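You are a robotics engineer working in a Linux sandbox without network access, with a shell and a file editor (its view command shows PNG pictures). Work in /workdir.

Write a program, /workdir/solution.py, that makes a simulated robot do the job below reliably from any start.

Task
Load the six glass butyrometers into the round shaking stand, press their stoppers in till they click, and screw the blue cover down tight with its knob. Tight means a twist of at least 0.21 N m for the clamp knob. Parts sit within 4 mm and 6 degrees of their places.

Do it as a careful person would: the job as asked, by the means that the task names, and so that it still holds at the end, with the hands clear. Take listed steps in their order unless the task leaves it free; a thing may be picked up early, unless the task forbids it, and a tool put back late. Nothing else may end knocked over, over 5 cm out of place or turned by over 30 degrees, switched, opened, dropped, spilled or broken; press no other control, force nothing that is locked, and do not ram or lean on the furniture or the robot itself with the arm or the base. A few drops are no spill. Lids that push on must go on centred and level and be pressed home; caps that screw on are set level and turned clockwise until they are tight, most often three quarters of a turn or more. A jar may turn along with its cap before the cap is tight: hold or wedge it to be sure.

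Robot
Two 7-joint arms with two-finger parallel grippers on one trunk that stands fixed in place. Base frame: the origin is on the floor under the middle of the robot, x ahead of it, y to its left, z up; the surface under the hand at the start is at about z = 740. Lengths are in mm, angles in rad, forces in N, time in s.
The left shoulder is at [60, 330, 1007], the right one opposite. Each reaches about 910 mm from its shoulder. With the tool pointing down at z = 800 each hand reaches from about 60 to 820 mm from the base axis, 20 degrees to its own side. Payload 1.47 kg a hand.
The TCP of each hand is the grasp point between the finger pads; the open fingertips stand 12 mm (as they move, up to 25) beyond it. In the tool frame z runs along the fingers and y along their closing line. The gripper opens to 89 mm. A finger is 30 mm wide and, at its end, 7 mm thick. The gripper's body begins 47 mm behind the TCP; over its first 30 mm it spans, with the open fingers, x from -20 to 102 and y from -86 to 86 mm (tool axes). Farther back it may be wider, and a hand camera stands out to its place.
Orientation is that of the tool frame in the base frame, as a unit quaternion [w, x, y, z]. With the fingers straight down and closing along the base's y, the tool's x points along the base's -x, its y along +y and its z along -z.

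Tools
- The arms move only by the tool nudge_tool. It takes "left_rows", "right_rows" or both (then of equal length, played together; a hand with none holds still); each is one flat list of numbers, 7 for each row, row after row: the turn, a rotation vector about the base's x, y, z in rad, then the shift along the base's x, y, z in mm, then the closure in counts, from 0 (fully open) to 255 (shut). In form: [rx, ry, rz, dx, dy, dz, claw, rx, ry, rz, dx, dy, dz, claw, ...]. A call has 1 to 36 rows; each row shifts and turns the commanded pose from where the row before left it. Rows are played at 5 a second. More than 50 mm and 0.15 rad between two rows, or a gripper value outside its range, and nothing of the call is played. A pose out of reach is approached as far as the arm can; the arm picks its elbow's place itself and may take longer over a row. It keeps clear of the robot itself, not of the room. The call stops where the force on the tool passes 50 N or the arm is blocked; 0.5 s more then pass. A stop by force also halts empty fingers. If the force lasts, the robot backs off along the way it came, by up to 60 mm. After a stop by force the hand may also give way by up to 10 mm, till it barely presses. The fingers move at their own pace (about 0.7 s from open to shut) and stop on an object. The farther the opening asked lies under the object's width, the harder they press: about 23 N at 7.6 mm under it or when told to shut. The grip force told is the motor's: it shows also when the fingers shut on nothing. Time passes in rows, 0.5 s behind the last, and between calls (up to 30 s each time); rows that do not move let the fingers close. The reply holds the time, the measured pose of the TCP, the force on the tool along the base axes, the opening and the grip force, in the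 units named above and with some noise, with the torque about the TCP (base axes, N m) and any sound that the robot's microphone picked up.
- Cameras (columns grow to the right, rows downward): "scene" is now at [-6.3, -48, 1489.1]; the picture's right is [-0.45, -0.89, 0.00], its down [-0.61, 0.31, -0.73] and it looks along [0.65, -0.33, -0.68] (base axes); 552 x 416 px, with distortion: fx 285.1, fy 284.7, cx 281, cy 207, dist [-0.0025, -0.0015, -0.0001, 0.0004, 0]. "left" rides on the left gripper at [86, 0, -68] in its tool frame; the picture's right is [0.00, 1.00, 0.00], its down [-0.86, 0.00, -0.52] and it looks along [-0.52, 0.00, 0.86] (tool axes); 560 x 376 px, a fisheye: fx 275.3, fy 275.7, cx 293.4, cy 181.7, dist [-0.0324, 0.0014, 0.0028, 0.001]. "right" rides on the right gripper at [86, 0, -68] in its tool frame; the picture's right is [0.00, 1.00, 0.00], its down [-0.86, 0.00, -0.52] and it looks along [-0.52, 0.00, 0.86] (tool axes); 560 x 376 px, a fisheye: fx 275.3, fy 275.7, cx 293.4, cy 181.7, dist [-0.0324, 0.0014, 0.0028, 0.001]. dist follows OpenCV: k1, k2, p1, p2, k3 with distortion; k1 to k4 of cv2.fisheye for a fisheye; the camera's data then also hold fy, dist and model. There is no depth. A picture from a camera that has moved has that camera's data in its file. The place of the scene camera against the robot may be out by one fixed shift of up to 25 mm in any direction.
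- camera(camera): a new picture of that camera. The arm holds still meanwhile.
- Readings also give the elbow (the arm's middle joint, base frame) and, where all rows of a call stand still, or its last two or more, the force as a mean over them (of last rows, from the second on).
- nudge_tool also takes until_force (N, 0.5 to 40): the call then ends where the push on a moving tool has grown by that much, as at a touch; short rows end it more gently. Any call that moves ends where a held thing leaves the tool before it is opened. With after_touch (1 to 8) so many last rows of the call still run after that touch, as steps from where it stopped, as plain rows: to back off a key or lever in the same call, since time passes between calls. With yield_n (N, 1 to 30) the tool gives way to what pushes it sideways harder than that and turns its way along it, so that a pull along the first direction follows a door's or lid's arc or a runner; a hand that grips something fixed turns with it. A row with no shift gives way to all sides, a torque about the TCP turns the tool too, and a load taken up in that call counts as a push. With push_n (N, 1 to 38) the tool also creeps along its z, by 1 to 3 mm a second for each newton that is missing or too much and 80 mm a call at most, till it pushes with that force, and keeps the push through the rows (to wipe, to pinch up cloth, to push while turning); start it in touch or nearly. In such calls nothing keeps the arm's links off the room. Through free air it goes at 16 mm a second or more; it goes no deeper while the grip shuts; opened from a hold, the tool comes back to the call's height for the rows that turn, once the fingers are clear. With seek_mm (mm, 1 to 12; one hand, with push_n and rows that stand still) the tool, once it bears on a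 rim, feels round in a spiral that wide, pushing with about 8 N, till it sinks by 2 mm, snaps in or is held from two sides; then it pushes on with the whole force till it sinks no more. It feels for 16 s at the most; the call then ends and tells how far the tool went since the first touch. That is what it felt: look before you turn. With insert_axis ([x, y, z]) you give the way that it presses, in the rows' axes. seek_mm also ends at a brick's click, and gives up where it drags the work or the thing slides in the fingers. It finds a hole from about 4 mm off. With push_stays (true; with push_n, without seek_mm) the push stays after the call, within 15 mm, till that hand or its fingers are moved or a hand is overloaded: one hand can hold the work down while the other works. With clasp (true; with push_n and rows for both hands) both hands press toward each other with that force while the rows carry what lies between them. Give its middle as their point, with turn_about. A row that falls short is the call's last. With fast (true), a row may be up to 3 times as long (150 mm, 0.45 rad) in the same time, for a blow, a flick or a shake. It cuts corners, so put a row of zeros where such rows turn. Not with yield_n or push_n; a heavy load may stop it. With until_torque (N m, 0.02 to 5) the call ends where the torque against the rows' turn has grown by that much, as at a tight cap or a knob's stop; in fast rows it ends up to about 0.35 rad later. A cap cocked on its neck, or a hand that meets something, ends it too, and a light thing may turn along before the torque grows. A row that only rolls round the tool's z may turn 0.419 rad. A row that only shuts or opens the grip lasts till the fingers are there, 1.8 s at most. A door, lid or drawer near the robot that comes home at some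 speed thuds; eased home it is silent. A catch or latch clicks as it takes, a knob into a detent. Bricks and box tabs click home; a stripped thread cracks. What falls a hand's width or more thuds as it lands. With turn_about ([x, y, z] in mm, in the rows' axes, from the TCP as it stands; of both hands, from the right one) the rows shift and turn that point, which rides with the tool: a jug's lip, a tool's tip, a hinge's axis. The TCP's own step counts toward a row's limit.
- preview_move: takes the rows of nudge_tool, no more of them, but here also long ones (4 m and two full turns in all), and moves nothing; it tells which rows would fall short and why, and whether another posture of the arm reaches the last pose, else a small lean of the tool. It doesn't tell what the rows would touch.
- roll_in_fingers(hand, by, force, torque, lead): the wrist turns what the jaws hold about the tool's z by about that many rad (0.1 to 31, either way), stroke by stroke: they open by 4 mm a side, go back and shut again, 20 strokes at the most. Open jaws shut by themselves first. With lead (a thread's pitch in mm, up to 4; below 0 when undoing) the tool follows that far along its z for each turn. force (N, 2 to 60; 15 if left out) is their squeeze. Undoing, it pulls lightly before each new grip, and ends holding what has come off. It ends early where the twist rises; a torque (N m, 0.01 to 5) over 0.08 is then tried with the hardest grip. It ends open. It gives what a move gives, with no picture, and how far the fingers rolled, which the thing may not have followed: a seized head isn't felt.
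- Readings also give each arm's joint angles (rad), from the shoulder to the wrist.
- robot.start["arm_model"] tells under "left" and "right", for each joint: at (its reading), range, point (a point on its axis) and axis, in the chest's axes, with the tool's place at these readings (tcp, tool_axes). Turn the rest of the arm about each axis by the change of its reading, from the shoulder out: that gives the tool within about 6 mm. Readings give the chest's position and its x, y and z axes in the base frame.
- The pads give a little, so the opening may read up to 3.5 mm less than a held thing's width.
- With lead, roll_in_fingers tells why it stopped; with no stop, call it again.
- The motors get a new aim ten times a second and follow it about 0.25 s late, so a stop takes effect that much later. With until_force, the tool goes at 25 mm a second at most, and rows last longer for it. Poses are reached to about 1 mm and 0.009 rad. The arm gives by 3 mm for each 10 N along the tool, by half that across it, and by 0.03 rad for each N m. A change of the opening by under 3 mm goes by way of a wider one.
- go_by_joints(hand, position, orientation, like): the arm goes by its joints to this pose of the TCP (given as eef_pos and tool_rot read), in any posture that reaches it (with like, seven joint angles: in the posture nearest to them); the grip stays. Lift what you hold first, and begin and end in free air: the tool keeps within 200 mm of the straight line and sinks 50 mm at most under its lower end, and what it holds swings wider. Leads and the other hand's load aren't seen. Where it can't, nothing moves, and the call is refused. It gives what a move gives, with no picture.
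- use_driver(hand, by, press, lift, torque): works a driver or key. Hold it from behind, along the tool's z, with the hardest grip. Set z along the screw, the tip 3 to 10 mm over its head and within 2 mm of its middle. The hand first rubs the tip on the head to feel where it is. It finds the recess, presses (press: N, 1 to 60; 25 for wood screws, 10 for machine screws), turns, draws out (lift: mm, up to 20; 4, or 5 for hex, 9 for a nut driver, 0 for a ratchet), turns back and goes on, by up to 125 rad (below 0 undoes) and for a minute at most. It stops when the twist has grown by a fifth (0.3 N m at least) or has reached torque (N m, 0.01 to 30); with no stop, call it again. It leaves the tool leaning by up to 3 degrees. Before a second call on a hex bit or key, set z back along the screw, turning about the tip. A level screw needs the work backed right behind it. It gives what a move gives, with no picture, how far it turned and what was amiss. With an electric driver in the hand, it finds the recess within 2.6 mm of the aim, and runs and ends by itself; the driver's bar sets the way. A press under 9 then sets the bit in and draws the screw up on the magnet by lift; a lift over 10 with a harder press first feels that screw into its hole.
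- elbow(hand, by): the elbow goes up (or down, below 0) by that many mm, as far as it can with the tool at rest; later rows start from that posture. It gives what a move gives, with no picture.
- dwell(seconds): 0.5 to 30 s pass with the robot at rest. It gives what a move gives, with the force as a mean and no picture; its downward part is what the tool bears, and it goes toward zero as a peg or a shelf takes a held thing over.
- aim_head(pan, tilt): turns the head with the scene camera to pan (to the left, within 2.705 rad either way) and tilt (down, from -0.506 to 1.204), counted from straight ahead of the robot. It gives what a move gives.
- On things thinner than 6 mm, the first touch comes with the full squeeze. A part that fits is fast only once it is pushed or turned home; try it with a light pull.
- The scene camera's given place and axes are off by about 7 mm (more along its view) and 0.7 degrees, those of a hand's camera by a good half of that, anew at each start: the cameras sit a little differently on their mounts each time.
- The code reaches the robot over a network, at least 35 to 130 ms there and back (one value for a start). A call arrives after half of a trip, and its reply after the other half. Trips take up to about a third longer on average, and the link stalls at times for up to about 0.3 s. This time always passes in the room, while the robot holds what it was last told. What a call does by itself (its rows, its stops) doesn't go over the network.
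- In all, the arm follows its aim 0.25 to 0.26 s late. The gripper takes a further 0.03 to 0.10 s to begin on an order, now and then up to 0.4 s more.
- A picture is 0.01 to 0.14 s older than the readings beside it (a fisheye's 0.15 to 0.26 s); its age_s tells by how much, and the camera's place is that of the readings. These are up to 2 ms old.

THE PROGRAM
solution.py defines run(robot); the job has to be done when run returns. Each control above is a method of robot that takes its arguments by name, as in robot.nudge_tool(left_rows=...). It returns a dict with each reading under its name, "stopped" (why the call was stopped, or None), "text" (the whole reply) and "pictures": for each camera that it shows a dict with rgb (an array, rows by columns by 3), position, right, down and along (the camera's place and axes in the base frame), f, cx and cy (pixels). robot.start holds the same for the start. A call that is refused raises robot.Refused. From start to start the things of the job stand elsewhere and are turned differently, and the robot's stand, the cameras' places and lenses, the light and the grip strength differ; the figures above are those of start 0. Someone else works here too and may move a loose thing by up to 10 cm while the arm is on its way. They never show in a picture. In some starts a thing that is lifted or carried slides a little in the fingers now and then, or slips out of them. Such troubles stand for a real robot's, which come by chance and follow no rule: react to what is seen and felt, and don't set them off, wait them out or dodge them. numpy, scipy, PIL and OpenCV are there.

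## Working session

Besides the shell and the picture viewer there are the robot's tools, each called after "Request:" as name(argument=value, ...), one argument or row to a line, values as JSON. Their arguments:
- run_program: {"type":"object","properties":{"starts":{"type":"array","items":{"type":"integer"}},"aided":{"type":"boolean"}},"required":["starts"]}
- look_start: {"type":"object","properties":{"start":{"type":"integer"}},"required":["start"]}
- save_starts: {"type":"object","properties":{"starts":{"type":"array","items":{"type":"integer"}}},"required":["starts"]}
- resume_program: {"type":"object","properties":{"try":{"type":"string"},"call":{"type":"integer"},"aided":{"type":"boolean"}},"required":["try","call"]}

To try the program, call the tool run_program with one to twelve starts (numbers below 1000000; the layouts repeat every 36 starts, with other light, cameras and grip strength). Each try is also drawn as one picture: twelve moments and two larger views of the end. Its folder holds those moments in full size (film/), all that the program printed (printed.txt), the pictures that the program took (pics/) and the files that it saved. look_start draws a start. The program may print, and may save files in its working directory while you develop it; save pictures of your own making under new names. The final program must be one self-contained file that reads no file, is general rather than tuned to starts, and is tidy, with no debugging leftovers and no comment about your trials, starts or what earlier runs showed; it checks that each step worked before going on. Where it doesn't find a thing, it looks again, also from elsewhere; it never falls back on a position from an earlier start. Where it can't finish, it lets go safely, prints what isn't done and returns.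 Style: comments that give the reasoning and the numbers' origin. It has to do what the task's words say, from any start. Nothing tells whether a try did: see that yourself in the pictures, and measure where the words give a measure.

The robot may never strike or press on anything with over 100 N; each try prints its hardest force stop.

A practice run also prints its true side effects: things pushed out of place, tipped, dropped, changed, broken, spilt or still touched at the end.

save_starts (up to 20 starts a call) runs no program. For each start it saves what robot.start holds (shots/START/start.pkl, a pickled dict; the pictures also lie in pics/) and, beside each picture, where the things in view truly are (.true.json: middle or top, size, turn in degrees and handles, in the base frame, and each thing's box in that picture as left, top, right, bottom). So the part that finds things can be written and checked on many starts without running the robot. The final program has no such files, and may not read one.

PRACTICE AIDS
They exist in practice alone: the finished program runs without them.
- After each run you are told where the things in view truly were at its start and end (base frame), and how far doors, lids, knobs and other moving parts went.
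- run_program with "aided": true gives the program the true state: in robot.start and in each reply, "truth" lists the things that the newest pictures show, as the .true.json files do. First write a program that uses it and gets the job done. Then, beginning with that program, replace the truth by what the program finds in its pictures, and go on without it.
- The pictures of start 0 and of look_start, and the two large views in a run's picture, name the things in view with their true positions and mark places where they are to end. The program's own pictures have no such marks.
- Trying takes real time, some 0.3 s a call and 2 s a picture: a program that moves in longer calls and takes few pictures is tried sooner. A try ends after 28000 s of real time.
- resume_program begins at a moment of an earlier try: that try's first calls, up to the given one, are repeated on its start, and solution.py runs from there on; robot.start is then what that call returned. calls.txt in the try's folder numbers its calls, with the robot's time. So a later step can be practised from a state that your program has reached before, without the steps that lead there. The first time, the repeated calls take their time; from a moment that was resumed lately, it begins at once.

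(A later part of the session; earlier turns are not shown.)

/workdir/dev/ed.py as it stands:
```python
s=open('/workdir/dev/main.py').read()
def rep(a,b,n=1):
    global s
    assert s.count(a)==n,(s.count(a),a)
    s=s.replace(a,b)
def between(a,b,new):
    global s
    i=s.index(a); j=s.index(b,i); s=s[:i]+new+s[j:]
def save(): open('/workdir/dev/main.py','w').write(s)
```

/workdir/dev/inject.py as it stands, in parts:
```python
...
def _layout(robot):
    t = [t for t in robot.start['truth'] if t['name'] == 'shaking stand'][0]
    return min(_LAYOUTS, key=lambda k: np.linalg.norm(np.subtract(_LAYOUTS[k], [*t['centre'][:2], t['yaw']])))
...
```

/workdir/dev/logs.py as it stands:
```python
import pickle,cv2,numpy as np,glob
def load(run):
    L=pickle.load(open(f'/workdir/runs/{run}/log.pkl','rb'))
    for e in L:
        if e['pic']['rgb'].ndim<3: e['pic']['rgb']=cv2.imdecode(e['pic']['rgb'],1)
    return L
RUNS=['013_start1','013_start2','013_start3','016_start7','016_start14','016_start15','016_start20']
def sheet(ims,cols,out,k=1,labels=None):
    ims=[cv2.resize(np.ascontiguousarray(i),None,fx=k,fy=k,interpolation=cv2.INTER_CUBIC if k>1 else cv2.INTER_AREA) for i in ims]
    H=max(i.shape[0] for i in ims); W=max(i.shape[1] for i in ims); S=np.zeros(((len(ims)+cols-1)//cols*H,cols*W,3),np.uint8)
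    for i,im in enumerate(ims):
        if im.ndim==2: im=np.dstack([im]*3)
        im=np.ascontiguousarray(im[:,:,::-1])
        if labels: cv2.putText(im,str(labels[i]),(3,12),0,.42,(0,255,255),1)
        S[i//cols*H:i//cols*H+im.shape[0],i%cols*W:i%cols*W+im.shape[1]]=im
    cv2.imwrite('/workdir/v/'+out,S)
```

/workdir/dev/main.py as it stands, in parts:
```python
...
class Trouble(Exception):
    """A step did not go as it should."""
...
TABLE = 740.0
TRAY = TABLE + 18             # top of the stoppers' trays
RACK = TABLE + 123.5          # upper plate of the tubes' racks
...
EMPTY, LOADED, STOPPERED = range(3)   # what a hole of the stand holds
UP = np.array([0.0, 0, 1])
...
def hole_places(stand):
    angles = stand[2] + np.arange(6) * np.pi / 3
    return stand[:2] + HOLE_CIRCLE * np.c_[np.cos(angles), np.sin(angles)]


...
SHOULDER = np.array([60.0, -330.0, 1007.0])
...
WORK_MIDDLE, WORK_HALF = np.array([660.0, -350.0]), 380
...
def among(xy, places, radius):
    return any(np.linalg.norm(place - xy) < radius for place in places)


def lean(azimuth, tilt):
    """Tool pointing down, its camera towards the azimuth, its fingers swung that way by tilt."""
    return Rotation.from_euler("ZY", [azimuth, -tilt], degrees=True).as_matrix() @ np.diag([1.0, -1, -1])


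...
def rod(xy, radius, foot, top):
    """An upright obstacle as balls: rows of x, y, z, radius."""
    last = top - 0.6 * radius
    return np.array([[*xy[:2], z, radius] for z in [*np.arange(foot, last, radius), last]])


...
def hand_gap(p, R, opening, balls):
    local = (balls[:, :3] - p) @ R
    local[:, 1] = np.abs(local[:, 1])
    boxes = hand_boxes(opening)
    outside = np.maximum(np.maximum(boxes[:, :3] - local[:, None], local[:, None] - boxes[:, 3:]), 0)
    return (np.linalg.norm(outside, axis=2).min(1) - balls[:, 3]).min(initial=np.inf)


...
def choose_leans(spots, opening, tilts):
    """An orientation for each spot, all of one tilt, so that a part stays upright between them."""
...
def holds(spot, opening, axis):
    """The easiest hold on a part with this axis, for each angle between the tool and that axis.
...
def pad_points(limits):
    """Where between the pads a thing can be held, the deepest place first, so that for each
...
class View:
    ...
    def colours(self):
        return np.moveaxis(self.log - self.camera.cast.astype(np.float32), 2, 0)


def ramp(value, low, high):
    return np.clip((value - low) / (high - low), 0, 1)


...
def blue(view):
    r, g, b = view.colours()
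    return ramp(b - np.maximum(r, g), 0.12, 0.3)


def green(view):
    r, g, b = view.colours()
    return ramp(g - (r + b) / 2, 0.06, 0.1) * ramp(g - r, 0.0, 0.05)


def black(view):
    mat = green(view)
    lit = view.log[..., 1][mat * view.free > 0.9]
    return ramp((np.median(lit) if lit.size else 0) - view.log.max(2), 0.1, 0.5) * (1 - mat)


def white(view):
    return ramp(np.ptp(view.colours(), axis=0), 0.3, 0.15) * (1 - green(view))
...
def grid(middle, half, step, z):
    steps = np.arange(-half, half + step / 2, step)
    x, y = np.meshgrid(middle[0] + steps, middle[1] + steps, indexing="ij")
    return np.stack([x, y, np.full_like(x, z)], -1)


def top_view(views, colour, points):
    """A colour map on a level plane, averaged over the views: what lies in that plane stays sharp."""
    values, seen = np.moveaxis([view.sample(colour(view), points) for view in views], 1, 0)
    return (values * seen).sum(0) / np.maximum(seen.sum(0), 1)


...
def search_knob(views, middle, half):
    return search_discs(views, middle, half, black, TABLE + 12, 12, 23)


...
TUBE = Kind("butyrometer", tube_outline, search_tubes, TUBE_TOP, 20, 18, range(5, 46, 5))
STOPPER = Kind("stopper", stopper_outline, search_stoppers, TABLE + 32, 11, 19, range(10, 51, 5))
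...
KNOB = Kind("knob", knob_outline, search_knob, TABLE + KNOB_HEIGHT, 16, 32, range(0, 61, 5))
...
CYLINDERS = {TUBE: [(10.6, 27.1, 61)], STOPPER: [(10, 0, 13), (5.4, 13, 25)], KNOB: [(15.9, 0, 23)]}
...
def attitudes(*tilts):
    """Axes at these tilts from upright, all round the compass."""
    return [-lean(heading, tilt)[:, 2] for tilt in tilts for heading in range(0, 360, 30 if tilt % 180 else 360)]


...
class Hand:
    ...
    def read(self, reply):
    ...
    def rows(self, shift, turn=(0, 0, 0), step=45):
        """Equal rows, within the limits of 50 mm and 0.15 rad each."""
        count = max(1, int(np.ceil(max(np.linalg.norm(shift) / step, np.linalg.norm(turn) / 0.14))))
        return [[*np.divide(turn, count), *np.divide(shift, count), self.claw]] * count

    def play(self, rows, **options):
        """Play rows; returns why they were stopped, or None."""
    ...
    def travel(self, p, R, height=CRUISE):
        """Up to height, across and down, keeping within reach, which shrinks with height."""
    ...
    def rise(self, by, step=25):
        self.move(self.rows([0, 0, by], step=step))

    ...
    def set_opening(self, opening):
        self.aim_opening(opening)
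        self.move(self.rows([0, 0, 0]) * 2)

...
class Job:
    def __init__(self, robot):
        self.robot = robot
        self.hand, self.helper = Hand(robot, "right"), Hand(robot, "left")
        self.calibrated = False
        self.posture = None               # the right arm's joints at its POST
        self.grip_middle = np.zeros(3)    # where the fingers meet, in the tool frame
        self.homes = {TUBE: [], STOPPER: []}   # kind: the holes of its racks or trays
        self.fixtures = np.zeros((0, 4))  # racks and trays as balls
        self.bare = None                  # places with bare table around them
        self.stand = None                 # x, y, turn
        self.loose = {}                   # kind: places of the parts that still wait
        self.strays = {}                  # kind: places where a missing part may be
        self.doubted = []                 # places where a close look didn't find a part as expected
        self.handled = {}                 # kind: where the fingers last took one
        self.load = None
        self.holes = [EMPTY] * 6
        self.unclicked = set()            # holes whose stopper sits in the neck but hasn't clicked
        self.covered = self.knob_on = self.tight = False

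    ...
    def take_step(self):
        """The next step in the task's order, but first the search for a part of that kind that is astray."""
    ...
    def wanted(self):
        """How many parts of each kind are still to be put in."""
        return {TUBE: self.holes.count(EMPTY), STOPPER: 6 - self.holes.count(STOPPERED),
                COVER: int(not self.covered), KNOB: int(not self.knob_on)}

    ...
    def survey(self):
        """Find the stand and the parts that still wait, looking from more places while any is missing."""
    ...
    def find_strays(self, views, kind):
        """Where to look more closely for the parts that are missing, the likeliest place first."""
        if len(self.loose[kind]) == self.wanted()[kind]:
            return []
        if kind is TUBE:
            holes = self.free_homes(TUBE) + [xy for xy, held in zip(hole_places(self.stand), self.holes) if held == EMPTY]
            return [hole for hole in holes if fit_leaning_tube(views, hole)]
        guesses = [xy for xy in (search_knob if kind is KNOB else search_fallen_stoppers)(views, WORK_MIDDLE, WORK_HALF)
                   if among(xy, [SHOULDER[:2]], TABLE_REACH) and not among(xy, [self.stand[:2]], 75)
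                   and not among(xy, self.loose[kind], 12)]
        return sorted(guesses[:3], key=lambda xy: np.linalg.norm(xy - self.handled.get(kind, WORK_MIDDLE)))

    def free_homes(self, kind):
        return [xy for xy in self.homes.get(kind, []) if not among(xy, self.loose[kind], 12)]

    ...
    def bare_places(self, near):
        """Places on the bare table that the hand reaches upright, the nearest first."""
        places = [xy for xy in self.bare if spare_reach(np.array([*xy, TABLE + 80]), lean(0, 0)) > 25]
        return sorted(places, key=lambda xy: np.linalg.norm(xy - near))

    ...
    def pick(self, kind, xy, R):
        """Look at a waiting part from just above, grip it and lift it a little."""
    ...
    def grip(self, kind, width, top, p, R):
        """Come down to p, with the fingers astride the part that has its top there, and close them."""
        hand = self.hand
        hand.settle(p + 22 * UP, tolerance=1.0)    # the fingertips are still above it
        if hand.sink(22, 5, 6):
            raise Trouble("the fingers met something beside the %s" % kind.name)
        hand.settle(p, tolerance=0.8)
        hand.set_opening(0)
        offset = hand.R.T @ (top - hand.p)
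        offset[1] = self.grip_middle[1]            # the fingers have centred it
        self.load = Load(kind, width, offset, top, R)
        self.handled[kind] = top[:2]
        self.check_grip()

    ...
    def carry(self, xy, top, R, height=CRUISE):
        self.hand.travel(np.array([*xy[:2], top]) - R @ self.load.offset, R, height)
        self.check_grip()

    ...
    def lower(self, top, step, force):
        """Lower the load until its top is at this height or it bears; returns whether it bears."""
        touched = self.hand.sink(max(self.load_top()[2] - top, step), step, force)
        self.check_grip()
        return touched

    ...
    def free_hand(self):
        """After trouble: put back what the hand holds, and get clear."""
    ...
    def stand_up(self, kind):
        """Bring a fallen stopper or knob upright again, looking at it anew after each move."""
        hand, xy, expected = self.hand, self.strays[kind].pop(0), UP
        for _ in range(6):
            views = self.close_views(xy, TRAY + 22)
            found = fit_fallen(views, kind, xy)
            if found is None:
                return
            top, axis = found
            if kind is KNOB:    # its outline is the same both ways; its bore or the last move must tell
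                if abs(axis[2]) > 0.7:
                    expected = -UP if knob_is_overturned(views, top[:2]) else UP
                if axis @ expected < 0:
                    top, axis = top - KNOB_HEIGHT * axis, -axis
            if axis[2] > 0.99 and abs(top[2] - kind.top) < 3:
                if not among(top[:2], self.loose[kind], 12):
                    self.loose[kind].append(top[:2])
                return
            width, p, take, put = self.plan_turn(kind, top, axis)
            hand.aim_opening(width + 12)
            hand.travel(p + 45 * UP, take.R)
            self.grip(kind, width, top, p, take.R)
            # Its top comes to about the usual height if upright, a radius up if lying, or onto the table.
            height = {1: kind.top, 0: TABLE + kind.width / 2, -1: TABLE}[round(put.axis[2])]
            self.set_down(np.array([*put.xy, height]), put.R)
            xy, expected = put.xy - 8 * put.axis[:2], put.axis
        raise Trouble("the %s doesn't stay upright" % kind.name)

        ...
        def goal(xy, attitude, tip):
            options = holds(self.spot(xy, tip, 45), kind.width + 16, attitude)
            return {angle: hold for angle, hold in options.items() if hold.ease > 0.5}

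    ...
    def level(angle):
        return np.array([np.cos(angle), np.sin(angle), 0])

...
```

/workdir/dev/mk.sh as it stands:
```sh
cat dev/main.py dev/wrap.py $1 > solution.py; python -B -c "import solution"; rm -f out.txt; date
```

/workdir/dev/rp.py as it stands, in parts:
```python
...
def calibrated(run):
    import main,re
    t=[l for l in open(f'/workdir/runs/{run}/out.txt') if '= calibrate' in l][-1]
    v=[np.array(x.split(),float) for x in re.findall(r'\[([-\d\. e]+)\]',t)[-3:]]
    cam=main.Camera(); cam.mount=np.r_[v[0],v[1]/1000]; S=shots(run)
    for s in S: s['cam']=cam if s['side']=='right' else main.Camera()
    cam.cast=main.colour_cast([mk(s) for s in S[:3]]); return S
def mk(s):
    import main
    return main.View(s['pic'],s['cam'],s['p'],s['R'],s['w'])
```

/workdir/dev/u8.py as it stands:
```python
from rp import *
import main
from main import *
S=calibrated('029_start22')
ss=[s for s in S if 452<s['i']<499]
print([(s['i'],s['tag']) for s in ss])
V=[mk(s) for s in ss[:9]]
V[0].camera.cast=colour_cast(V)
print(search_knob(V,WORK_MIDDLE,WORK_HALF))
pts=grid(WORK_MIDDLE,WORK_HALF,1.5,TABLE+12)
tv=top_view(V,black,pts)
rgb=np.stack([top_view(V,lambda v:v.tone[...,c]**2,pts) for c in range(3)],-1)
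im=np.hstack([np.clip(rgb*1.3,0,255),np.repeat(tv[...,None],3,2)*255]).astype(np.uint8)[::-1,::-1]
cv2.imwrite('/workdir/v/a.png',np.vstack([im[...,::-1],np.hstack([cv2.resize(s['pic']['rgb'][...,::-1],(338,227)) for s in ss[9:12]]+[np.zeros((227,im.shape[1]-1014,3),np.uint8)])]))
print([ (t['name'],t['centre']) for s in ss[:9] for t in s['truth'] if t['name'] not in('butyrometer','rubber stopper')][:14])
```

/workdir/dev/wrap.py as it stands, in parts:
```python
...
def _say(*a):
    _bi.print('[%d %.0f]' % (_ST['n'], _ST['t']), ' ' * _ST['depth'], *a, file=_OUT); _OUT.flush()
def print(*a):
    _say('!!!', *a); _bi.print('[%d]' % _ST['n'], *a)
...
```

```bash
cd /workdir/dev && python - <<'E'
exec(open('ed.py').read())
rep('''def black(view):
    mat = green(view)
    lit = view.log[..., 1][mat * view.free > 0.9]
    return ramp((np.median(lit) if lit.size else 0) - view.log.max(2), 0.1, 0.5) * (1 - mat)
''','''def black(view):
    """Darker than the mat, and neither its shade nor the cover's deep blue."""
    r, g, b = view.colours()
    mat = green(view)
    lit = view.log[..., 1][mat * view.free > 0.9]
    return ramp((np.median(lit) if lit.size else 0) - view.log.max(2), 0.1, 0.5) * (1 - mat) * ramp(b - r, 0.6, 0.35)
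''')
rep('''        self.handled = {}                 # kind: where the fingers last took one
''','''        self.searched = []                # places where a missing part was looked for closely
''')
rep('''        self.handled[kind] = top[:2]
''','')
rep('''        return sorted(guesses[:3], key=lambda xy: np.linalg.norm(xy - self.handled.get(kind, WORK_MIDDLE)))
''','''        return sorted(guesses[:3], key=lambda xy: among(xy, self.searched, 15))
''')
rep('''        hand, xy, expected = self.hand, self.strays[kind].pop(0), UP
''','''        hand, xy, expected = self.hand, self.strays[kind].pop(0), UP
        self.searched.append(xy)
''')
save()
E
python u8.py | sed -n 2p; cat u5.py | head -40; python - <<'E'
from rp import *
import main
from main import *
# colour statistics b-r of knob and cover in survey views
for run in sorted(glob.glob('/workdir/runs/024_*'))[:16]+sorted(glob.glob('/workdir/runs/020_*')):
    run=run.split('/')[-1]
    try: S=calibrated(run)
    except Exception as e: continue
    V=[mk(s) for s in S[:3]]
    T={t['name']:t['centre'] for s in S[:3] for t in s['truth']}
    o=[]
    for name,z,h in (('clamp knob',762,8),('stand cover',749,45)):
        if name not in T: o.append(None); continue
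        tv=top_view(V,lambda v:np.ascontiguousarray(v.colours()[2]-v.colours()[0]),grid(T[name],h,2,z))
        o.append(np.percentile(tv,[5,50,95]).round(2))
    k=search_knob(V,WORK_MIDDLE,WORK_HALF)
    print(run,*o,[i for i,x in enumerate(k) if np.linalg.norm(x-T['clamp knob'][:2])<6],len(k))
E
```

```text
[array([996.,  -2.]), array([ 538., -258.]), array([ 444., -250.]), array([ 914., -436.]), array([ 646., -408.])]
from rp import *; import main as M, time
C=pickle.load(open('strays.pkl','rb'))
SH=[np.array(x,float) for x in [(646,-172),(688,-130),(682,-209),(725,-166),(719,-246),(762,-203)]]
TH=[np.array(x,float) for x in [(502,-446),(442,-506),(555,-499),(495,-559),(608,-552),(548,-612)]]
import os; FF=pickle.load(open('/tmp/ff2.pkl','rb')) if os.path.exists('/tmp/ff2.pkl') else {}
rng=np.random.default_rng(0); jobs={}
def job(c):
    if c['run'] in jobs: return jobs[c['run']]
    J=M.Job.__new__(M.Job); J.homes={M.TUBE:[],M.STOPPER:[]}; J.fixtures=np.zeros((0,4)); J.grip_middle=np.zeros(3); J.covered=False; J.holes=[M.LOADED]*6
    T=[t for s in c['far'] for t in s['truth']]; st=[t for t in T if t['name']=='shaking stand'][0]; cv=[t for t in T if t['name']=='stand cover'][0]
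    J.stand=np.array([*st['centre'][:2],np.radians(st['yaw'])]); J.loose={M.TUBE:TH,M.STOPPER:SH,M.COVER:[np.array(cv['centre'][:2])],M.KNOB:[]}
    J.map_table([mk(s) for s in c['far'][:3]]); J.loose[M.TUBE]=[]
    # true trays
    u=np.array([1,-1])/2**.5; v=np.array([1,1])/2**.5
    J.fixtures=np.vstack([J.fixtures[J.fixtures[:,3]>5]]+[[[*(m+a*u+b*v),754,4] for a in np.arange(-68,69,5.9) for b in np.arange(-14,15,5.6)] for m in (SH[2],SH[3])])
    jobs[c['run']]=J; return J
for k,c in enumerate(C):
    t=c['t']; kind=M.STOPPER if 'stopper' in t['name'] else M.KNOB
    if t['tilt']==0 and abs(t['foot_top_z'][1]-kind.top)<2: continue
    J=job(c); xy=np.array(t['centre'][:2])+rng.uniform(-8,8,2); t0=time.time()
    J.loose[M.STOPPER]=sorted(SH,key=lambda h:np.linalg.norm(h-xy))[1:]
    r=FF[k] if k in FF else FF.setdefault(k,M.fit_fallen([mk(s) for s in c['shots'][:3]],kind,xy)); pickle.dump(FF,open('/tmp/ff2.pkl','wb')); t1=time.time()
    line='%2d %s %s z%s t%d | '%(k,kind.name,t['centre'][:2],t['foot_top_z'],t['tilt'])
    if r is None: print(line,'NO FIT'); continue
    top,axis=r; L=13 if kind is M.STOPPER else 11.5
    line+='err %.1f tilt %d | '%(np.linalg.norm(top-L*axis-t['centre']),np.degrees(np.arccos(axis[2])))
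    try:
        w,p,take,put=J.plan_turn(kind,top,axis); pad=take.R.T@(top-(6.5 if w==20 else 19 if w<15 else 11.5)*axis-p)
        line+='w%.0f take t%.0f e%.1f put t%.0f axz %.0f pad %s'%(w,take.tilt,take.ease,put.tilt,put.axis[2],pad[[0,2]].round())
    except M.Trouble as e: line+='NO ROOM'
    print(line,'%.0f+%.0fs'%(t1-t0,time.time()-t1))
024_start2 [-0.    0.    0.01] [0.53 0.65 1.01] [0] 6
024_start26 [0.01 0.02 0.02] [0.44 0.58 0.84] [2] 6
024_start27 [-0.01  0.    0.01] [0.57 0.74 1.01] [0] 10
024_start29 [-0.    0.01  0.02] [0.53 0.69 0.95] [0] 5
024_start3 [-0.    0.01  0.03] [0.57 0.72 1.04] [0] 6
024_start30 [0.01 0.01 0.03] [0.51 0.65 0.94] [0] 7
024_start31 [-0.    0.    0.02] [0.48 0.74 1.02] [0] 8
024_start32 [0.01 0.01 0.03] [0.54 0.72 1.05] [0] 9
024_start33 [0.   0.01 0.03] [0.57 0.73 1.06] [0] 9
024_start34 [0.01 0.02 0.03] [0.44 0.77 1.07] [0] 6
024_start35 [-0.02 -0.01  0.01] [0.63 0.78 1.12] [0] 4
024_start4 [-0.01 -0.    0.01] [0.62 0.77 1.11] [0] 6
020_start10 [0.01 0.02 0.05] [0.52 0.67 1.02] [0] 9
020_start11 [0.01 0.02 0.03] [0.56 0.74 1.09] [0] 8
020_start12 [0.   0.01 0.02] [0.61 0.78 1.01] [1] 7
020_start13 [0.01 0.01 0.03] [0.6  0.79 1.06] [0] 7
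020_start16 [-0.    0.01  0.02] [0.47 0.6  0.9 ] [0] 8
020_start17 [0.02 0.04 0.06] [0.55 0.77 1.06] [0] 4
020_start18 [0.01 0.02 0.03] [0.48 0.62 0.94] [0] 7
020_start19 [0.   0.01 0.02] [0.49 0.66 1.04] [0] 5
020_start21 [-0.    0.    0.02] [0.56 0.71 0.95] [0] 5
020_start22 [-0.    0.01  0.02] [0.44 0.68 0.88] [0] 11
020_start23 [0.01 0.01 0.03] [0.57 0.71 1.08] [0] 8
020_start24 [0.   0.01 0.02] [0.56 0.74 1.14] [] 9
```

```bash
cd /workdir/dev && sed -i 's/ramp(b - r, 0.6, 0.35)/ramp(b - r, 0.4, 0.2)/' main.py && python u8.py | sed -n 2p; python - <<'E'
from rp import *
import main
from main import *
for run in ['024_start26','020_start12','020_start24']:
    S=calibrated(run)
    V=[mk(s) for s in S[:3]]
    print(run,[[t['centre'] for t in s['truth'] if t['name']=='clamp knob'] for s in S[:12]])
    print(search_knob(V,WORK_MIDDLE,WORK_HALF))
    S=S[:9]; V=[mk(s) for s in S]
    print(search_knob(V,WORK_MIDDLE,WORK_HALF))
E
```

```text
[array([996.,  -2.]), array([ 538., -258.]), array([ 444., -250.]), array([ 914., -436.]), array([ 646., -408.])]
024_start26 [[[857.0, -210.0, 751.0]], [[857.0, -210.0, 751.0]], [[857.0, -210.0, 751.0]], [[857.0, -210.0, 751.0]], [[857.0, -210.0, 751.0]], [[857.0, -210.0, 751.0]], [[857.0, -210.0, 751.0]], [[857.0, -210.0, 751.0]], [[857.0, -210.0, 751.0]], [[857.0, -210.0, 751.0]], [[857.0, -210.0, 751.0]], [[857.0, -210.0, 751.0]]]
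[array([994.,  -4.]), array([ 442., -248.]), array([ 854., -212.]), array([ 380., -314.]), array([ 280., -230.])]
[array([994.,  -4.]), array([ 856., -210.]), array([ 280., -150.]), array([ 442., -254.]), array([ 842., -544.]), array([ 380., -316.])]
020_start12 [[[713.0, -85.0, 751.0]], [[713.0, -85.0, 751.0]], [[713.0, -85.0, 751.0]], [[713.0, -85.0, 751.0]], [[713.0, -85.0, 751.0]], [[713.0, -85.0, 751.0]], [[713.0, -85.0, 751.0]], [[713.0, -85.0, 751.0]], [[713.0, -85.0, 751.0]], [[713.0, -85.0, 751.0]], [[713.0, -85.0, 751.0]], [[713.0, -85.0, 751.0]]]
[array([992.,  -4.]), array([710., -88.]), array([416.,  30.]), array([ 442., -248.]), array([322., -86.]), array([ 338., -356.]), array([ 304., -390.])]
[array([992.,  -4.]), array([710., -90.]), array([ 446., -250.]), array([ 804., -550.]), array([ 382., -318.]), array([ 412., -284.])]
020_start24 [[[861.0, -110.0, 751.0]], [[861.0, -110.0, 751.0]], [[861.0, -110.0, 751.0]], [[861.0, -110.0, 751.0]], [[861.0, -110.0, 751.0]], [[861.0, -110.0, 751.0]], [[861.0, -110.0, 751.0]], [[861.0, -110.0, 751.0]], [[861.0, -110.0, 751.0]], [[861.0, -110.0, 751.0]], [[861.0, -110.0, 751.0]], [[861.0, -110.0, 751.0]]]
[array([ 866., -106.]), array([996.,  -2.]), array([ 448., -246.]), array([ 384., -312.]), array([ 842., -688.]), array([ 616., -362.]), array([ 910., -550.]), array([324., -84.]), array([ 324., -298.])]
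[array([ 866., -104.]), array([996.,  -2.]), array([ 850., -684.]), array([ 384., -314.]), array([ 448., -248.]), array([ 622., -582.]), array([ 750., -212.])]
```

```bash
cd /workdir/dev && python - <<'E'
exec(open('ed.py').read())
between('''        rests = self.bare_places(top[:2])[:60:6]''','''    # ------------------------------------------------------------ the steps''','''        rests = self.bare_places(top[:2])[:60:6]
        lying, on_end = ([goal(xy, attitude, TABLE + 1.5) for xy in rests for attitude in attitudes(*tilts)]
                         for tilts in ([90], [0, 180]))
        homes = self.free_homes(kind) if kind is STOPPER else rests
        stages = [[goal(xy, UP, kind.top - kind.depth) for xy in homes]]
        for _ in range(3):
            stages.append([options for options in lying + on_end if easiest_move(options, stages[-1])])
        # It is taken by its body or by a plug that sticks up, with the fingers down to the table
        # or above the trays, and a little over the middle of a cylinder that stands.
        body, plug = CYLINDERS[kind][0], CYLINDERS[kind][-1]
        grips = [(2 * radius, top - (np.mean(depths) - 3 * axis[2]) * axis, axis, floor, stages)
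                 for (radius, *depths), floor in ((body, TABLE), (body, TRAY), (plug, TRAY))]
        if axis[2] == 0:    # lying along a tray, it leaves room only at its ends, and must first be fetched away
            grips.append((plug[2], top - plug[2] / 2 * axis, np.cross(UP, axis), TABLE, [lying]))
        for width, middle, between_pads, floor, choices in grips:
            room = min(11, middle[2] - floor - 1.5)
            spot = self.spot(middle[:2], middle[2] - room, 45)
            here = holds(spot, width + 12, between_pads)
            if room < 6:        # too little for a tilted tool, which has only a corner of its pads so low
                here = {angle: hold for angle, hold in here.items() if hold.tilt < 22 and pad_points([(hold.R, room)])}
            for take, put in filter(None, (easiest_move(here, goals) for goals in choices)):
                # The fingers may bear first when it is put down; it then drops by 6 mm at most.
                for pad in pad_points([(take.R, room), (put.R, 16)]):
                    if hand_gap(middle - take.R @ pad, take.R, width + 12, spot.balls) > 1:
                        return width, middle - take.R @ (pad + self.grip_middle), take, put
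        raise Trouble("the hand has no room at the fallen %s" % kind.name)

''')
save()
E
python u5.py 2>&1 | cut -c1-150; grep -n "= survey" ../runs/029_start15/out.txt | tail -2; grep -n "= calibrate" ../runs/029_start15/out.txt;  grep -c "^\[[0-9 ]*\]  fit_stopper" ../runs/029_start15/out.txt
```

```text
 1 stopper [691.0, -126.0] z[747.0, 782.0] t31 | err 0.4 tilt 29 | w20 take t0 e1.4 put t30 axz 1 pad [-2. 16.] 0+5s
 2 stopper [693.0, -211.0] z[754.0, 782.0] t90 | err 0.7 tilt 90 | w20 take t60 e0.7 put t60 axz 0 pad [-9. 17.] 0+5s
 3 stopper [729.0, -168.0] z[746.0, 782.0] t29 | err 2.1 tilt 27 | w20 take t2 e1.4 put t30 axz 1 pad [-2. 16.] 0+5s
 4 stopper [732.0, -302.0] z[740.0, 766.0] t180 | err 2.0 tilt 179 | w20 take t40 e1.2 put t40 axz -1 pad [-10.  19.] 0+5s
 5 stopper [764.0, -253.0] z[740.0, 766.0] t180 | err 2.5 tilt 179 | w20 take t30 e0.5 put t30 axz -1 pad [-9. 20.] 0+5s
 7 stopper [674.0, -159.0] z[740.0, 766.0] t180 | err 2.0 tilt 0 | w20 take t50 e0.6 put t50 axz 1 pad [-10.  18.] 0+5s
 8 stopper [689.0, -276.0] z[739.0, 762.0] t90 | err 1.1 tilt 90 | w20 take t30 e0.3 put t30 axz 0 pad [-9. 17.] 0+5s
 9 stopper [724.0, -203.0] z[740.0, 766.0] t180 | err 2.0 tilt 179 | w11 take t0 e0.8 put t0 axz -1 pad [ 0. 23.] 0+5s
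11 stopper [791.0, -189.0] z[740.0, 766.0] t180 | err 1.7 tilt 179 | w20 take t30 e0.6 put t30 axz -1 pad [-10.  20.] 0+5s
12 stopper [632.0, -217.0] z[740.0, 766.0] t180 | err 1.7 tilt 179 | w20 take t60 e0.7 put t-30 axz 0 pad [-10.  20.] 0+5s
14 stopper [682.0, -214.0] z[746.0, 783.0] t36 | err 2.0 tilt 33 | w20 take t-4 e1.2 put t30 axz 1 pad [-2. 16.] 0+5s
15 stopper [726.0, -169.0] z[747.0, 781.0] t23 | err 1.5 tilt 22 | w20 take t-2 e1.4 put t20 axz 1 pad [-1. 17.] 0+5s
16 stopper [720.0, -241.0] z[746.0, 783.0] t33 | err 1.3 tilt 32 | w20 take t13 e1.0 put t-20 axz 1 pad [-4. 17.] 0+5s
17 stopper [766.0, -204.0] z[746.0, 783.0] t35 | err 1.8 tilt 35 | w20 take t15 e1.4 put t50 axz 1 pad [-9. 17.] 0+5s
18 knob [533.0, -188.0] z[734.0, 777.0] t86 | err 2.2 tilt 90 | w32 take t60 e1.3 put t-30 axz 1 pad [-6. 18.] 0+7s
19 stopper [645.0, -172.0] z[751.0, 781.0] t75 | err 1.9 tilt 72 | w20 take t7 e1.4 put t-10 axz 0 pad [-3. 17.] 0+5s
22 stopper [719.0, -176.0] z[754.0, 782.0] t92 | err 1.6 tilt 90 | w20 take t0 e0.9 put t0 axz 0 pad [ 0. 16.] 0+5s
25 stopper [612.0, -239.0] z[739.0, 761.0] t90 | err 1.5 tilt 90 | w20 take t0 e1.5 put t0 axz 0 pad [ 0. 15.] 0+5s
26 stopper [660.0, -144.0] z[740.0, 766.0] t180 | err 1.6 tilt 179 | w11 take t10 e1.1 put t10 axz -1 pad [-11.  24.] 0+5s
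27 stopper [683.0, -247.0] z[740.0, 766.0] t180 | err 2.6 tilt 179 | w11 take t10 e1.4 put t10 axz -1 pad [-12.  23.] 0+5s
29 stopper [720.0, -255.0] z[754.0, 782.0] t90 | err 0.2 tilt 90 | w20 take t30 e0.4 put t30 axz 0 pad [-7. 16.] 0+5s
30 stopper [813.0, -186.0] z[739.0, 761.0] t90 | err 2.0 tilt 90 | w20 take t20 e1.4 put t20 axz 0 pad [-8. 16.] 0+5s
31 stopper [643.0, -176.0] z[746.0, 783.0] t36 | err 1.2 tilt 32 | w20 take t28 e1.3 put t60 axz 1 pad [-9. 17.] 0+5s
32 stopper [704.0, -183.0] z[740.0, 766.0] t180 | err 2.6 tilt 179 | w11 take t10 e1.4 put t10 axz -1 pad [-11.  23.] 0+5s
35 stopper [722.0, -242.0] z[748.0, 781.0] t31 | err 1.6 tilt 30 | w20 take t-0 e1.2 put t30 axz 1 pad [-2. 16.] 0+5s
36 stopper [762.0, -267.0] z[740.0, 766.0] t180 | err 2.1 tilt 179 | w20 take t40 e0.8 put t40 axz -1 pad [-11.  19.] 0+5s
482:[802 1522]   = survey None stand [ 655.8 -369.9] -1.4 TRUE [655.0, -370.0] -121.0
509:[848 1606]   = survey None stand [ 655.9 -369.9] -1.3 TRUE [655.0, -370.0] -121.0
9:[34 46]    = calibrate [9] stand [ 655.6 -370. ] -1.2 TRUE [655.0, -370.0] -121.0 [ 3.2  5.9 -2.8] [-3.6 -1.4  0.2] [ 0.  -0.2  0. ]
6
```

```bash
cd /workdir && cat > dev/x6.py <<'E'

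def _run(robot):
    J = Job(robot); J.stand = np.array([655.8, -369.9, np.radians(-1.3)]); J.hand.claw = 255
    far = np.argsort(-np.linalg.norm(hole_places(J.stand) - SHOULDER[:2], axis=1))[:3]
    J.holes = [STOPPERED if i in far else LOADED for i in range(6)]
    J.posture = [-1.0, -0.5, 0.5, 2.0, 0.2, 1.6, 0.9]; J.calibrated = True
    J.hand.camera.mount = np.array([3.2, 5.9, -2.8, -0.0036, -0.0014, 0.0002]); J.grip_middle[1] = -0.2
    SH = [np.array(x, float) for x in [(646.4,-171.6),(688.5,-129.5),(682.9,-208.3),(725,-166),(719.7,-245.1),(762,-203)]]
    TH = [np.array(x, float) for x in [(502,-446),(442,-506),(555,-499),(495,-559),(608,-552),(548,-612)]]
    J.homes = {TUBE: TH, STOPPER: SH}
    u = np.array([1, -1]) / 2 ** .5; v = np.array([1, 1]) / 2 ** .5
    J.fixtures = np.vstack([rod(xy, 26, TABLE, RACK + 10) for xy in TH] + [[[*(m + a * u + b * v), 754, 4] for a in np.arange(-68, 69, 5.9) for b in np.arange(-14, 15, 5.6)] for m in (SH[2], SH[3])])
    J.survey()
    for _ in range(2): J.take_step()
E
sh dev/mk.sh dev/x6.py
```

```text
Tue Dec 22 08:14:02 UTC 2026
```

Request:
resume_program(
  try="029_start15",
  call=679,
  aided=true,
)

```text
start 15: the program ran to its end; ended at 1426 s after 64 calls; force stops 1, the hardest at 50 N; side effects: none; picture: runs/031_start15/film.png
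truly, at the start (base frame, mm): shaking stand middle [655.0, -370.0, 865.0], turned -121.0 degrees; butyrometer middle [502.0, -446.0, 841.0], turned -135.0 degrees; butyrometer middle [442.0, -506.0, 841.0], turned -135.0 degrees; butyrometer middle [555.0, -499.0, 841.0], turned -135.0 degrees; butyrometer middle [495.0, -559.0, 841.0], turned -135.0 degrees; butyrometer middle [608.0, -552.0, 841.0], turned -135.0 degrees; butyrometer middle [548.0, -612.0, 841.0], turned -135.0 degrees; stand cover middle [862.0, -269.0, 755.0], turned -144.0 degrees; rubber stopper middle [646.0, -172.0, 759.0], turned -135.0 degrees; rubber stopper middle [688.0, -130.0, 759.0], turned -135.0 degrees; rubber stopper middle [682.0, -209.0, 759.0], turned -135.0 degrees; rubber stopper middle [725.0, -166.0, 759.0], turned -135.0 degrees; rubber stopper middle [719.0, -246.0, 759.0], turned -135.0 degrees; rubber stopper middle [762.0, -203.0, 759.0], turned -135.0 degrees; clamp knob middle [911.0, -149.0, 751.0], turned -157.0 degrees
truly, at the end (base frame, mm): shaking stand middle [655.0, -370.0, 865.0], turned -121.0 degrees; butyrometer middle [707.0, -372.0, 841.0], turned -135.0 degrees; butyrometer middle [603.0, -368.0, 841.0], turned -175.0 degrees; butyrometer middle [682.0, -326.0, 841.0], turned -85.0 degrees; butyrometer middle [680.0, -416.0, 841.0], turned -175.0 degrees; butyrometer middle [630.0, -324.0, 841.0], turned -123.0 degrees; butyrometer middle [629.0, -414.0, 841.0], turned -114.0 degrees; stand cover middle [862.0, -269.0, 755.0], turned -144.0 degrees; rubber stopper middle [629.0, -414.0, 937.0], turned -114.0 degrees; rubber stopper middle [688.0, -130.0, 759.0], turned -135.0 degrees; rubber stopper middle [693.0, -181.0, 753.0], turned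 105.0 degrees; rubber stopper middle [630.0, -324.0, 937.0], turned -135.0 degrees; rubber stopper middle [748.0, -230.0, 753.0], turned 89.0 degrees; rubber stopper middle [761.0, -205.0, 762.0], turned -136.0 degrees; clamp knob middle [911.0, -149.0, 751.0], turned -157.0 degrees; leaflet middle [936.0, -534.0, 873.0], turned -138.0 degrees
```

```bash
cd /workdir && cut -c1-220 runs/031_start15/out.txt | tail -60; cat runs/031_start15/printed.txt | tail
```

```text
[0 0]  survey
[0 0]   return_to_post
[16 1354]   find_stand [3]
[16 1354]    = find_stand [ 656.  -369.8   -0. ]
[16 1354]   find_parts [3]
[16 1354]    = find_parts {'butyrometer': [], 'stopper': [[726.0, -166.0], [689.0, -129.0], [645.0, -173.0]], 'cover': [[863.0, -268.0]], 'knob': [[912.0, -148.0]]}
[16 1354]   find_strays [3] butyrometer
[16 1354]    = find_strays [0]
[16 1354]   find_strays [3] stopper
[16 1354]    = find_strays [0]
[16 1354]   find_strays [3] knob
[16 1354]    = find_strays [0]
[16 1354]   = survey None stand [ 656.  -369.8] -1.4 TRUE [655.0, -370.0] -121.0
[16 1354]  fit_stopper
[16 1354]   pick stopper [ 645.  -173.3] R(az-20,t10)
[21 1368]      fit Fit([ 643.9 -173.1] 0.45 33)
[21 1368]      fit Fit([ 643.1 -174. ] 0.67 33)
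[21 1368]      fit Fit([ 643.1 -174.1] 0.67 33)
[21 1368]    grip stopper 19 [ 643.1 -174.   772. ] [ 642.8 -174.1  787.2] R(az-20,t10)
[26 1374]    = pick None top [ 642.7 -173.7  797.4] w 20.7
[26 1374]   carry [ 628.9 -414.2] 1025.0 R(az0,t10)
[29 1378]    = carry None top [ 628.4 -414.2 1027.6] w 20.7
[31 1379]   follow_stand view
[31 1379]      fit Fit([ 656.  -369.9   -0. ] 0.60 367)
[31 1379]    = follow_stand None stand [ 656.  -369.9] -1.2 TRUE [655.0, -370.0] -121.0
[31 1379]   measure_load view
[31 1379]      fit Fit([1027.] 0.50 26)
[31 1379]    = measure_load True top [ 628.4 -414.8 1027. ] w 20.7 TRUE [630.0, -414.0, 1016.0] [1001.0, 1030.0] tilt 6 yaw -113.0
[35 1382]   lower 940.0 2 8
[36 1384]       > nudge_tool {'until_force': 8} | row 7: touch | [] F [-0.9, -0.3, 0.2] z [628.7, -415.1, 974.0] 
[36 1384]    = lower True top [ 629.2 -415.   959.2] w 20.7
[37 1388]      > nudge_tool {'push_n': 12, 'seek_mm': 4, 'insert_axis': [0, 0, -1]} | row 2: it sank and bears again, or is held from two sides | ['heard: snap'] F [0.2, -0.4, 0.5] z [627.8, -415.2, 962.6] ["right joints
[39 1390]  fit_stopper
[39 1390]   pick stopper [ 725.6 -166. ] R(az-20,t10)
[48 1406]      fit Fit([ 724.9 -165.9] 1.00 33)
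[48 1406]      fit Fit([ 724.9 -165.9] 1.00 33)
[48 1406]    grip stopper 19 [ 724.9 -165.9  772. ] [ 724.5 -166.   787.2] R(az-20,t10)
[54 1412]    = pick None top [ 724.4 -165.9  797. ] w 20.0
[54 1412]   carry [ 630.9 -324.3] 1025.0 R(az-20,t10)
[56 1416]    = carry None top [ 630.4 -323.4 1024.7] w 20.0
[58 1417]   follow_stand view
[58 1417]      fit Fit([ 655.7 -369.9   -0. ] 0.57 366)
[58 1417]    = follow_stand None stand [ 655.7 -369.9] -1.7 TRUE [655.0, -370.0] -121.0
[58 1417]   measure_load view
[58 1417]      fit Fit([1025.] 0.65 26)
[58 1417]    = measure_load True top [ 631.1 -324.  1025. ] w 20.0 TRUE [631.0, -324.0, 1012.0] [999.0, 1025.0] tilt 0 yaw -135.0
[61 1420]   lower 940.0 2 8
[62 1423]       > nudge_tool {'until_force': 8} | row 11: touch | ['heard: snap'] F [-1.2, -1.0, 0.8] z [631.1, -324.6, 964.9] 
[62 1423]    = lower True top [ 631.3 -324.5  950.1] w 20.0
```

View /workdir/runs/031_start15/film.png

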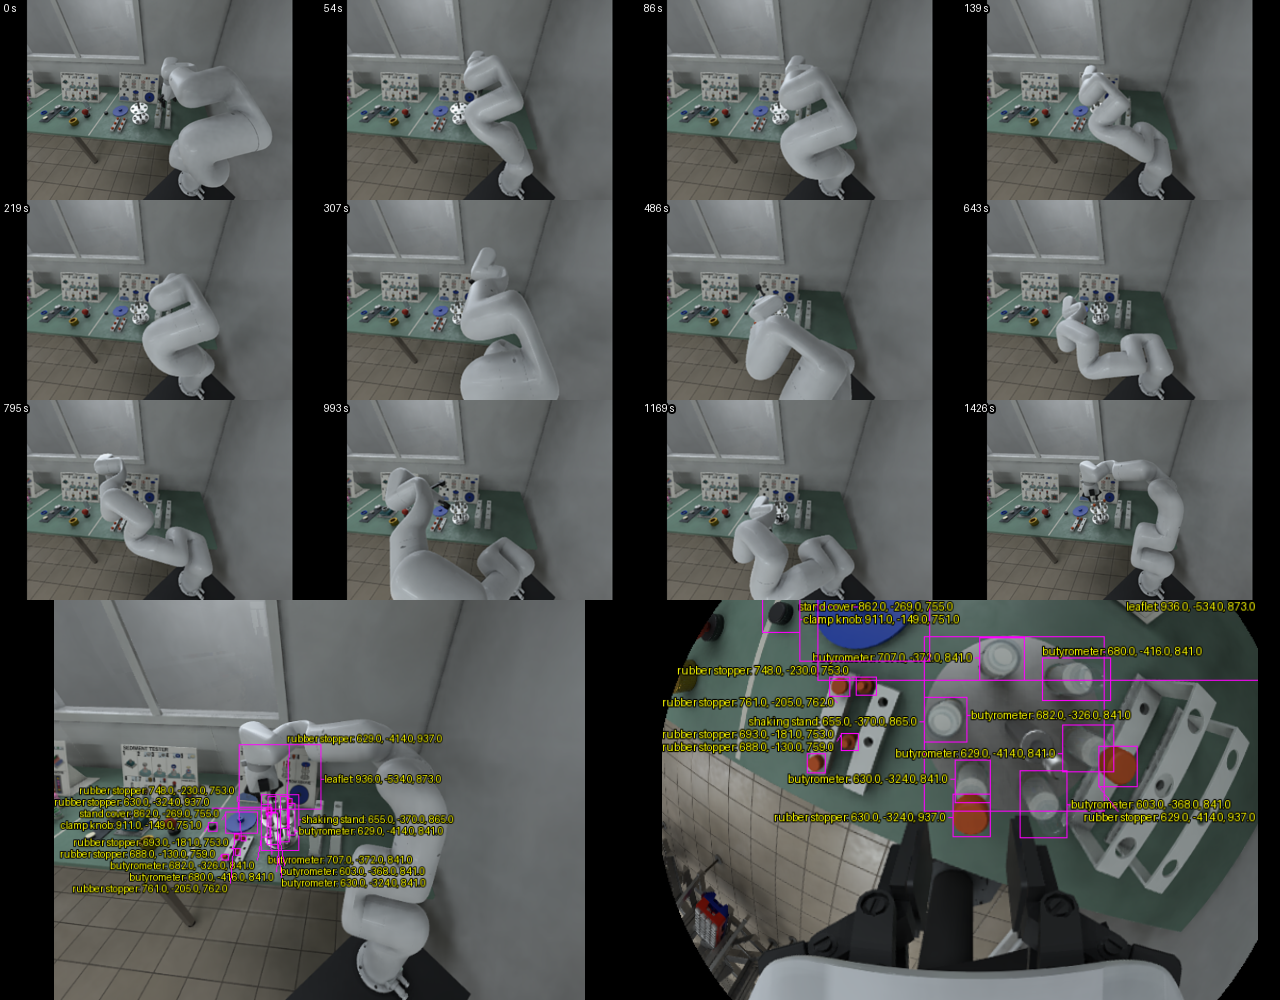

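```bash
cd /workdir && cat > dev/x7.py <<'E'

def _run(robot):
    k = _layout(robot); J = Job(robot); J.survey(); h = J.hand
    kind, side, az = {15: (STOPPER, -1, -45), 7: (STOPPER, -1, -35), 3: (STOPPER, -1, -60), 11: (KNOB, -1, -45)}[k]
    u = np.array([1, -1]) / 2 ** .5; v = np.array([1, 1]) / 2 ** .5
    xy = min(J.loose[kind], key=lambda p: p[0])
    R, = choose_leans([J.spot(xy, kind.top - kind.depth, 60)], kind.width + 14, [60]); J.pick(kind, xy, R)
    wall = np.array([682., -209]) - 15 * v - (10 if k != 3 else 40) * u
    at = wall - (kind.width / 2 + 42) * v
    J.carry(at, TABLE + kind.width / 2 + 16, lean(az, -30)); J.lower(TABLE + kind.width / 2 - 4, 2, 3)
    h.set_opening(kind.width + 14); h.rise(60); J.load = None; h.set_opening(0)
    mid = at + 10 * Job.level(np.radians(az))[:2]
    h.travel(np.array([*(mid - (kind.width / 2 + 22) * v), TABLE + 29]), lean(-45, 0))
    h.play(h.rows([*(56 * v), 0], step=2), until_force=3); h.play(h.rows([*(-8 * v), 0])); h.rise(60)
    _say('INJECT laid')
    for _ in range(3):
        try:
            J.survey()
            if len(J.loose[kind]) == J.wanted()[kind]: break
            J.stand_up(kind)
        except Trouble as e:
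            print('Trouble', e); J.free_hand()
E
cat dev/inject.py dev/x7.py > dev/xx.py; sh dev/mk.sh dev/xx.py
```

```text
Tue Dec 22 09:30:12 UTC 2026
```

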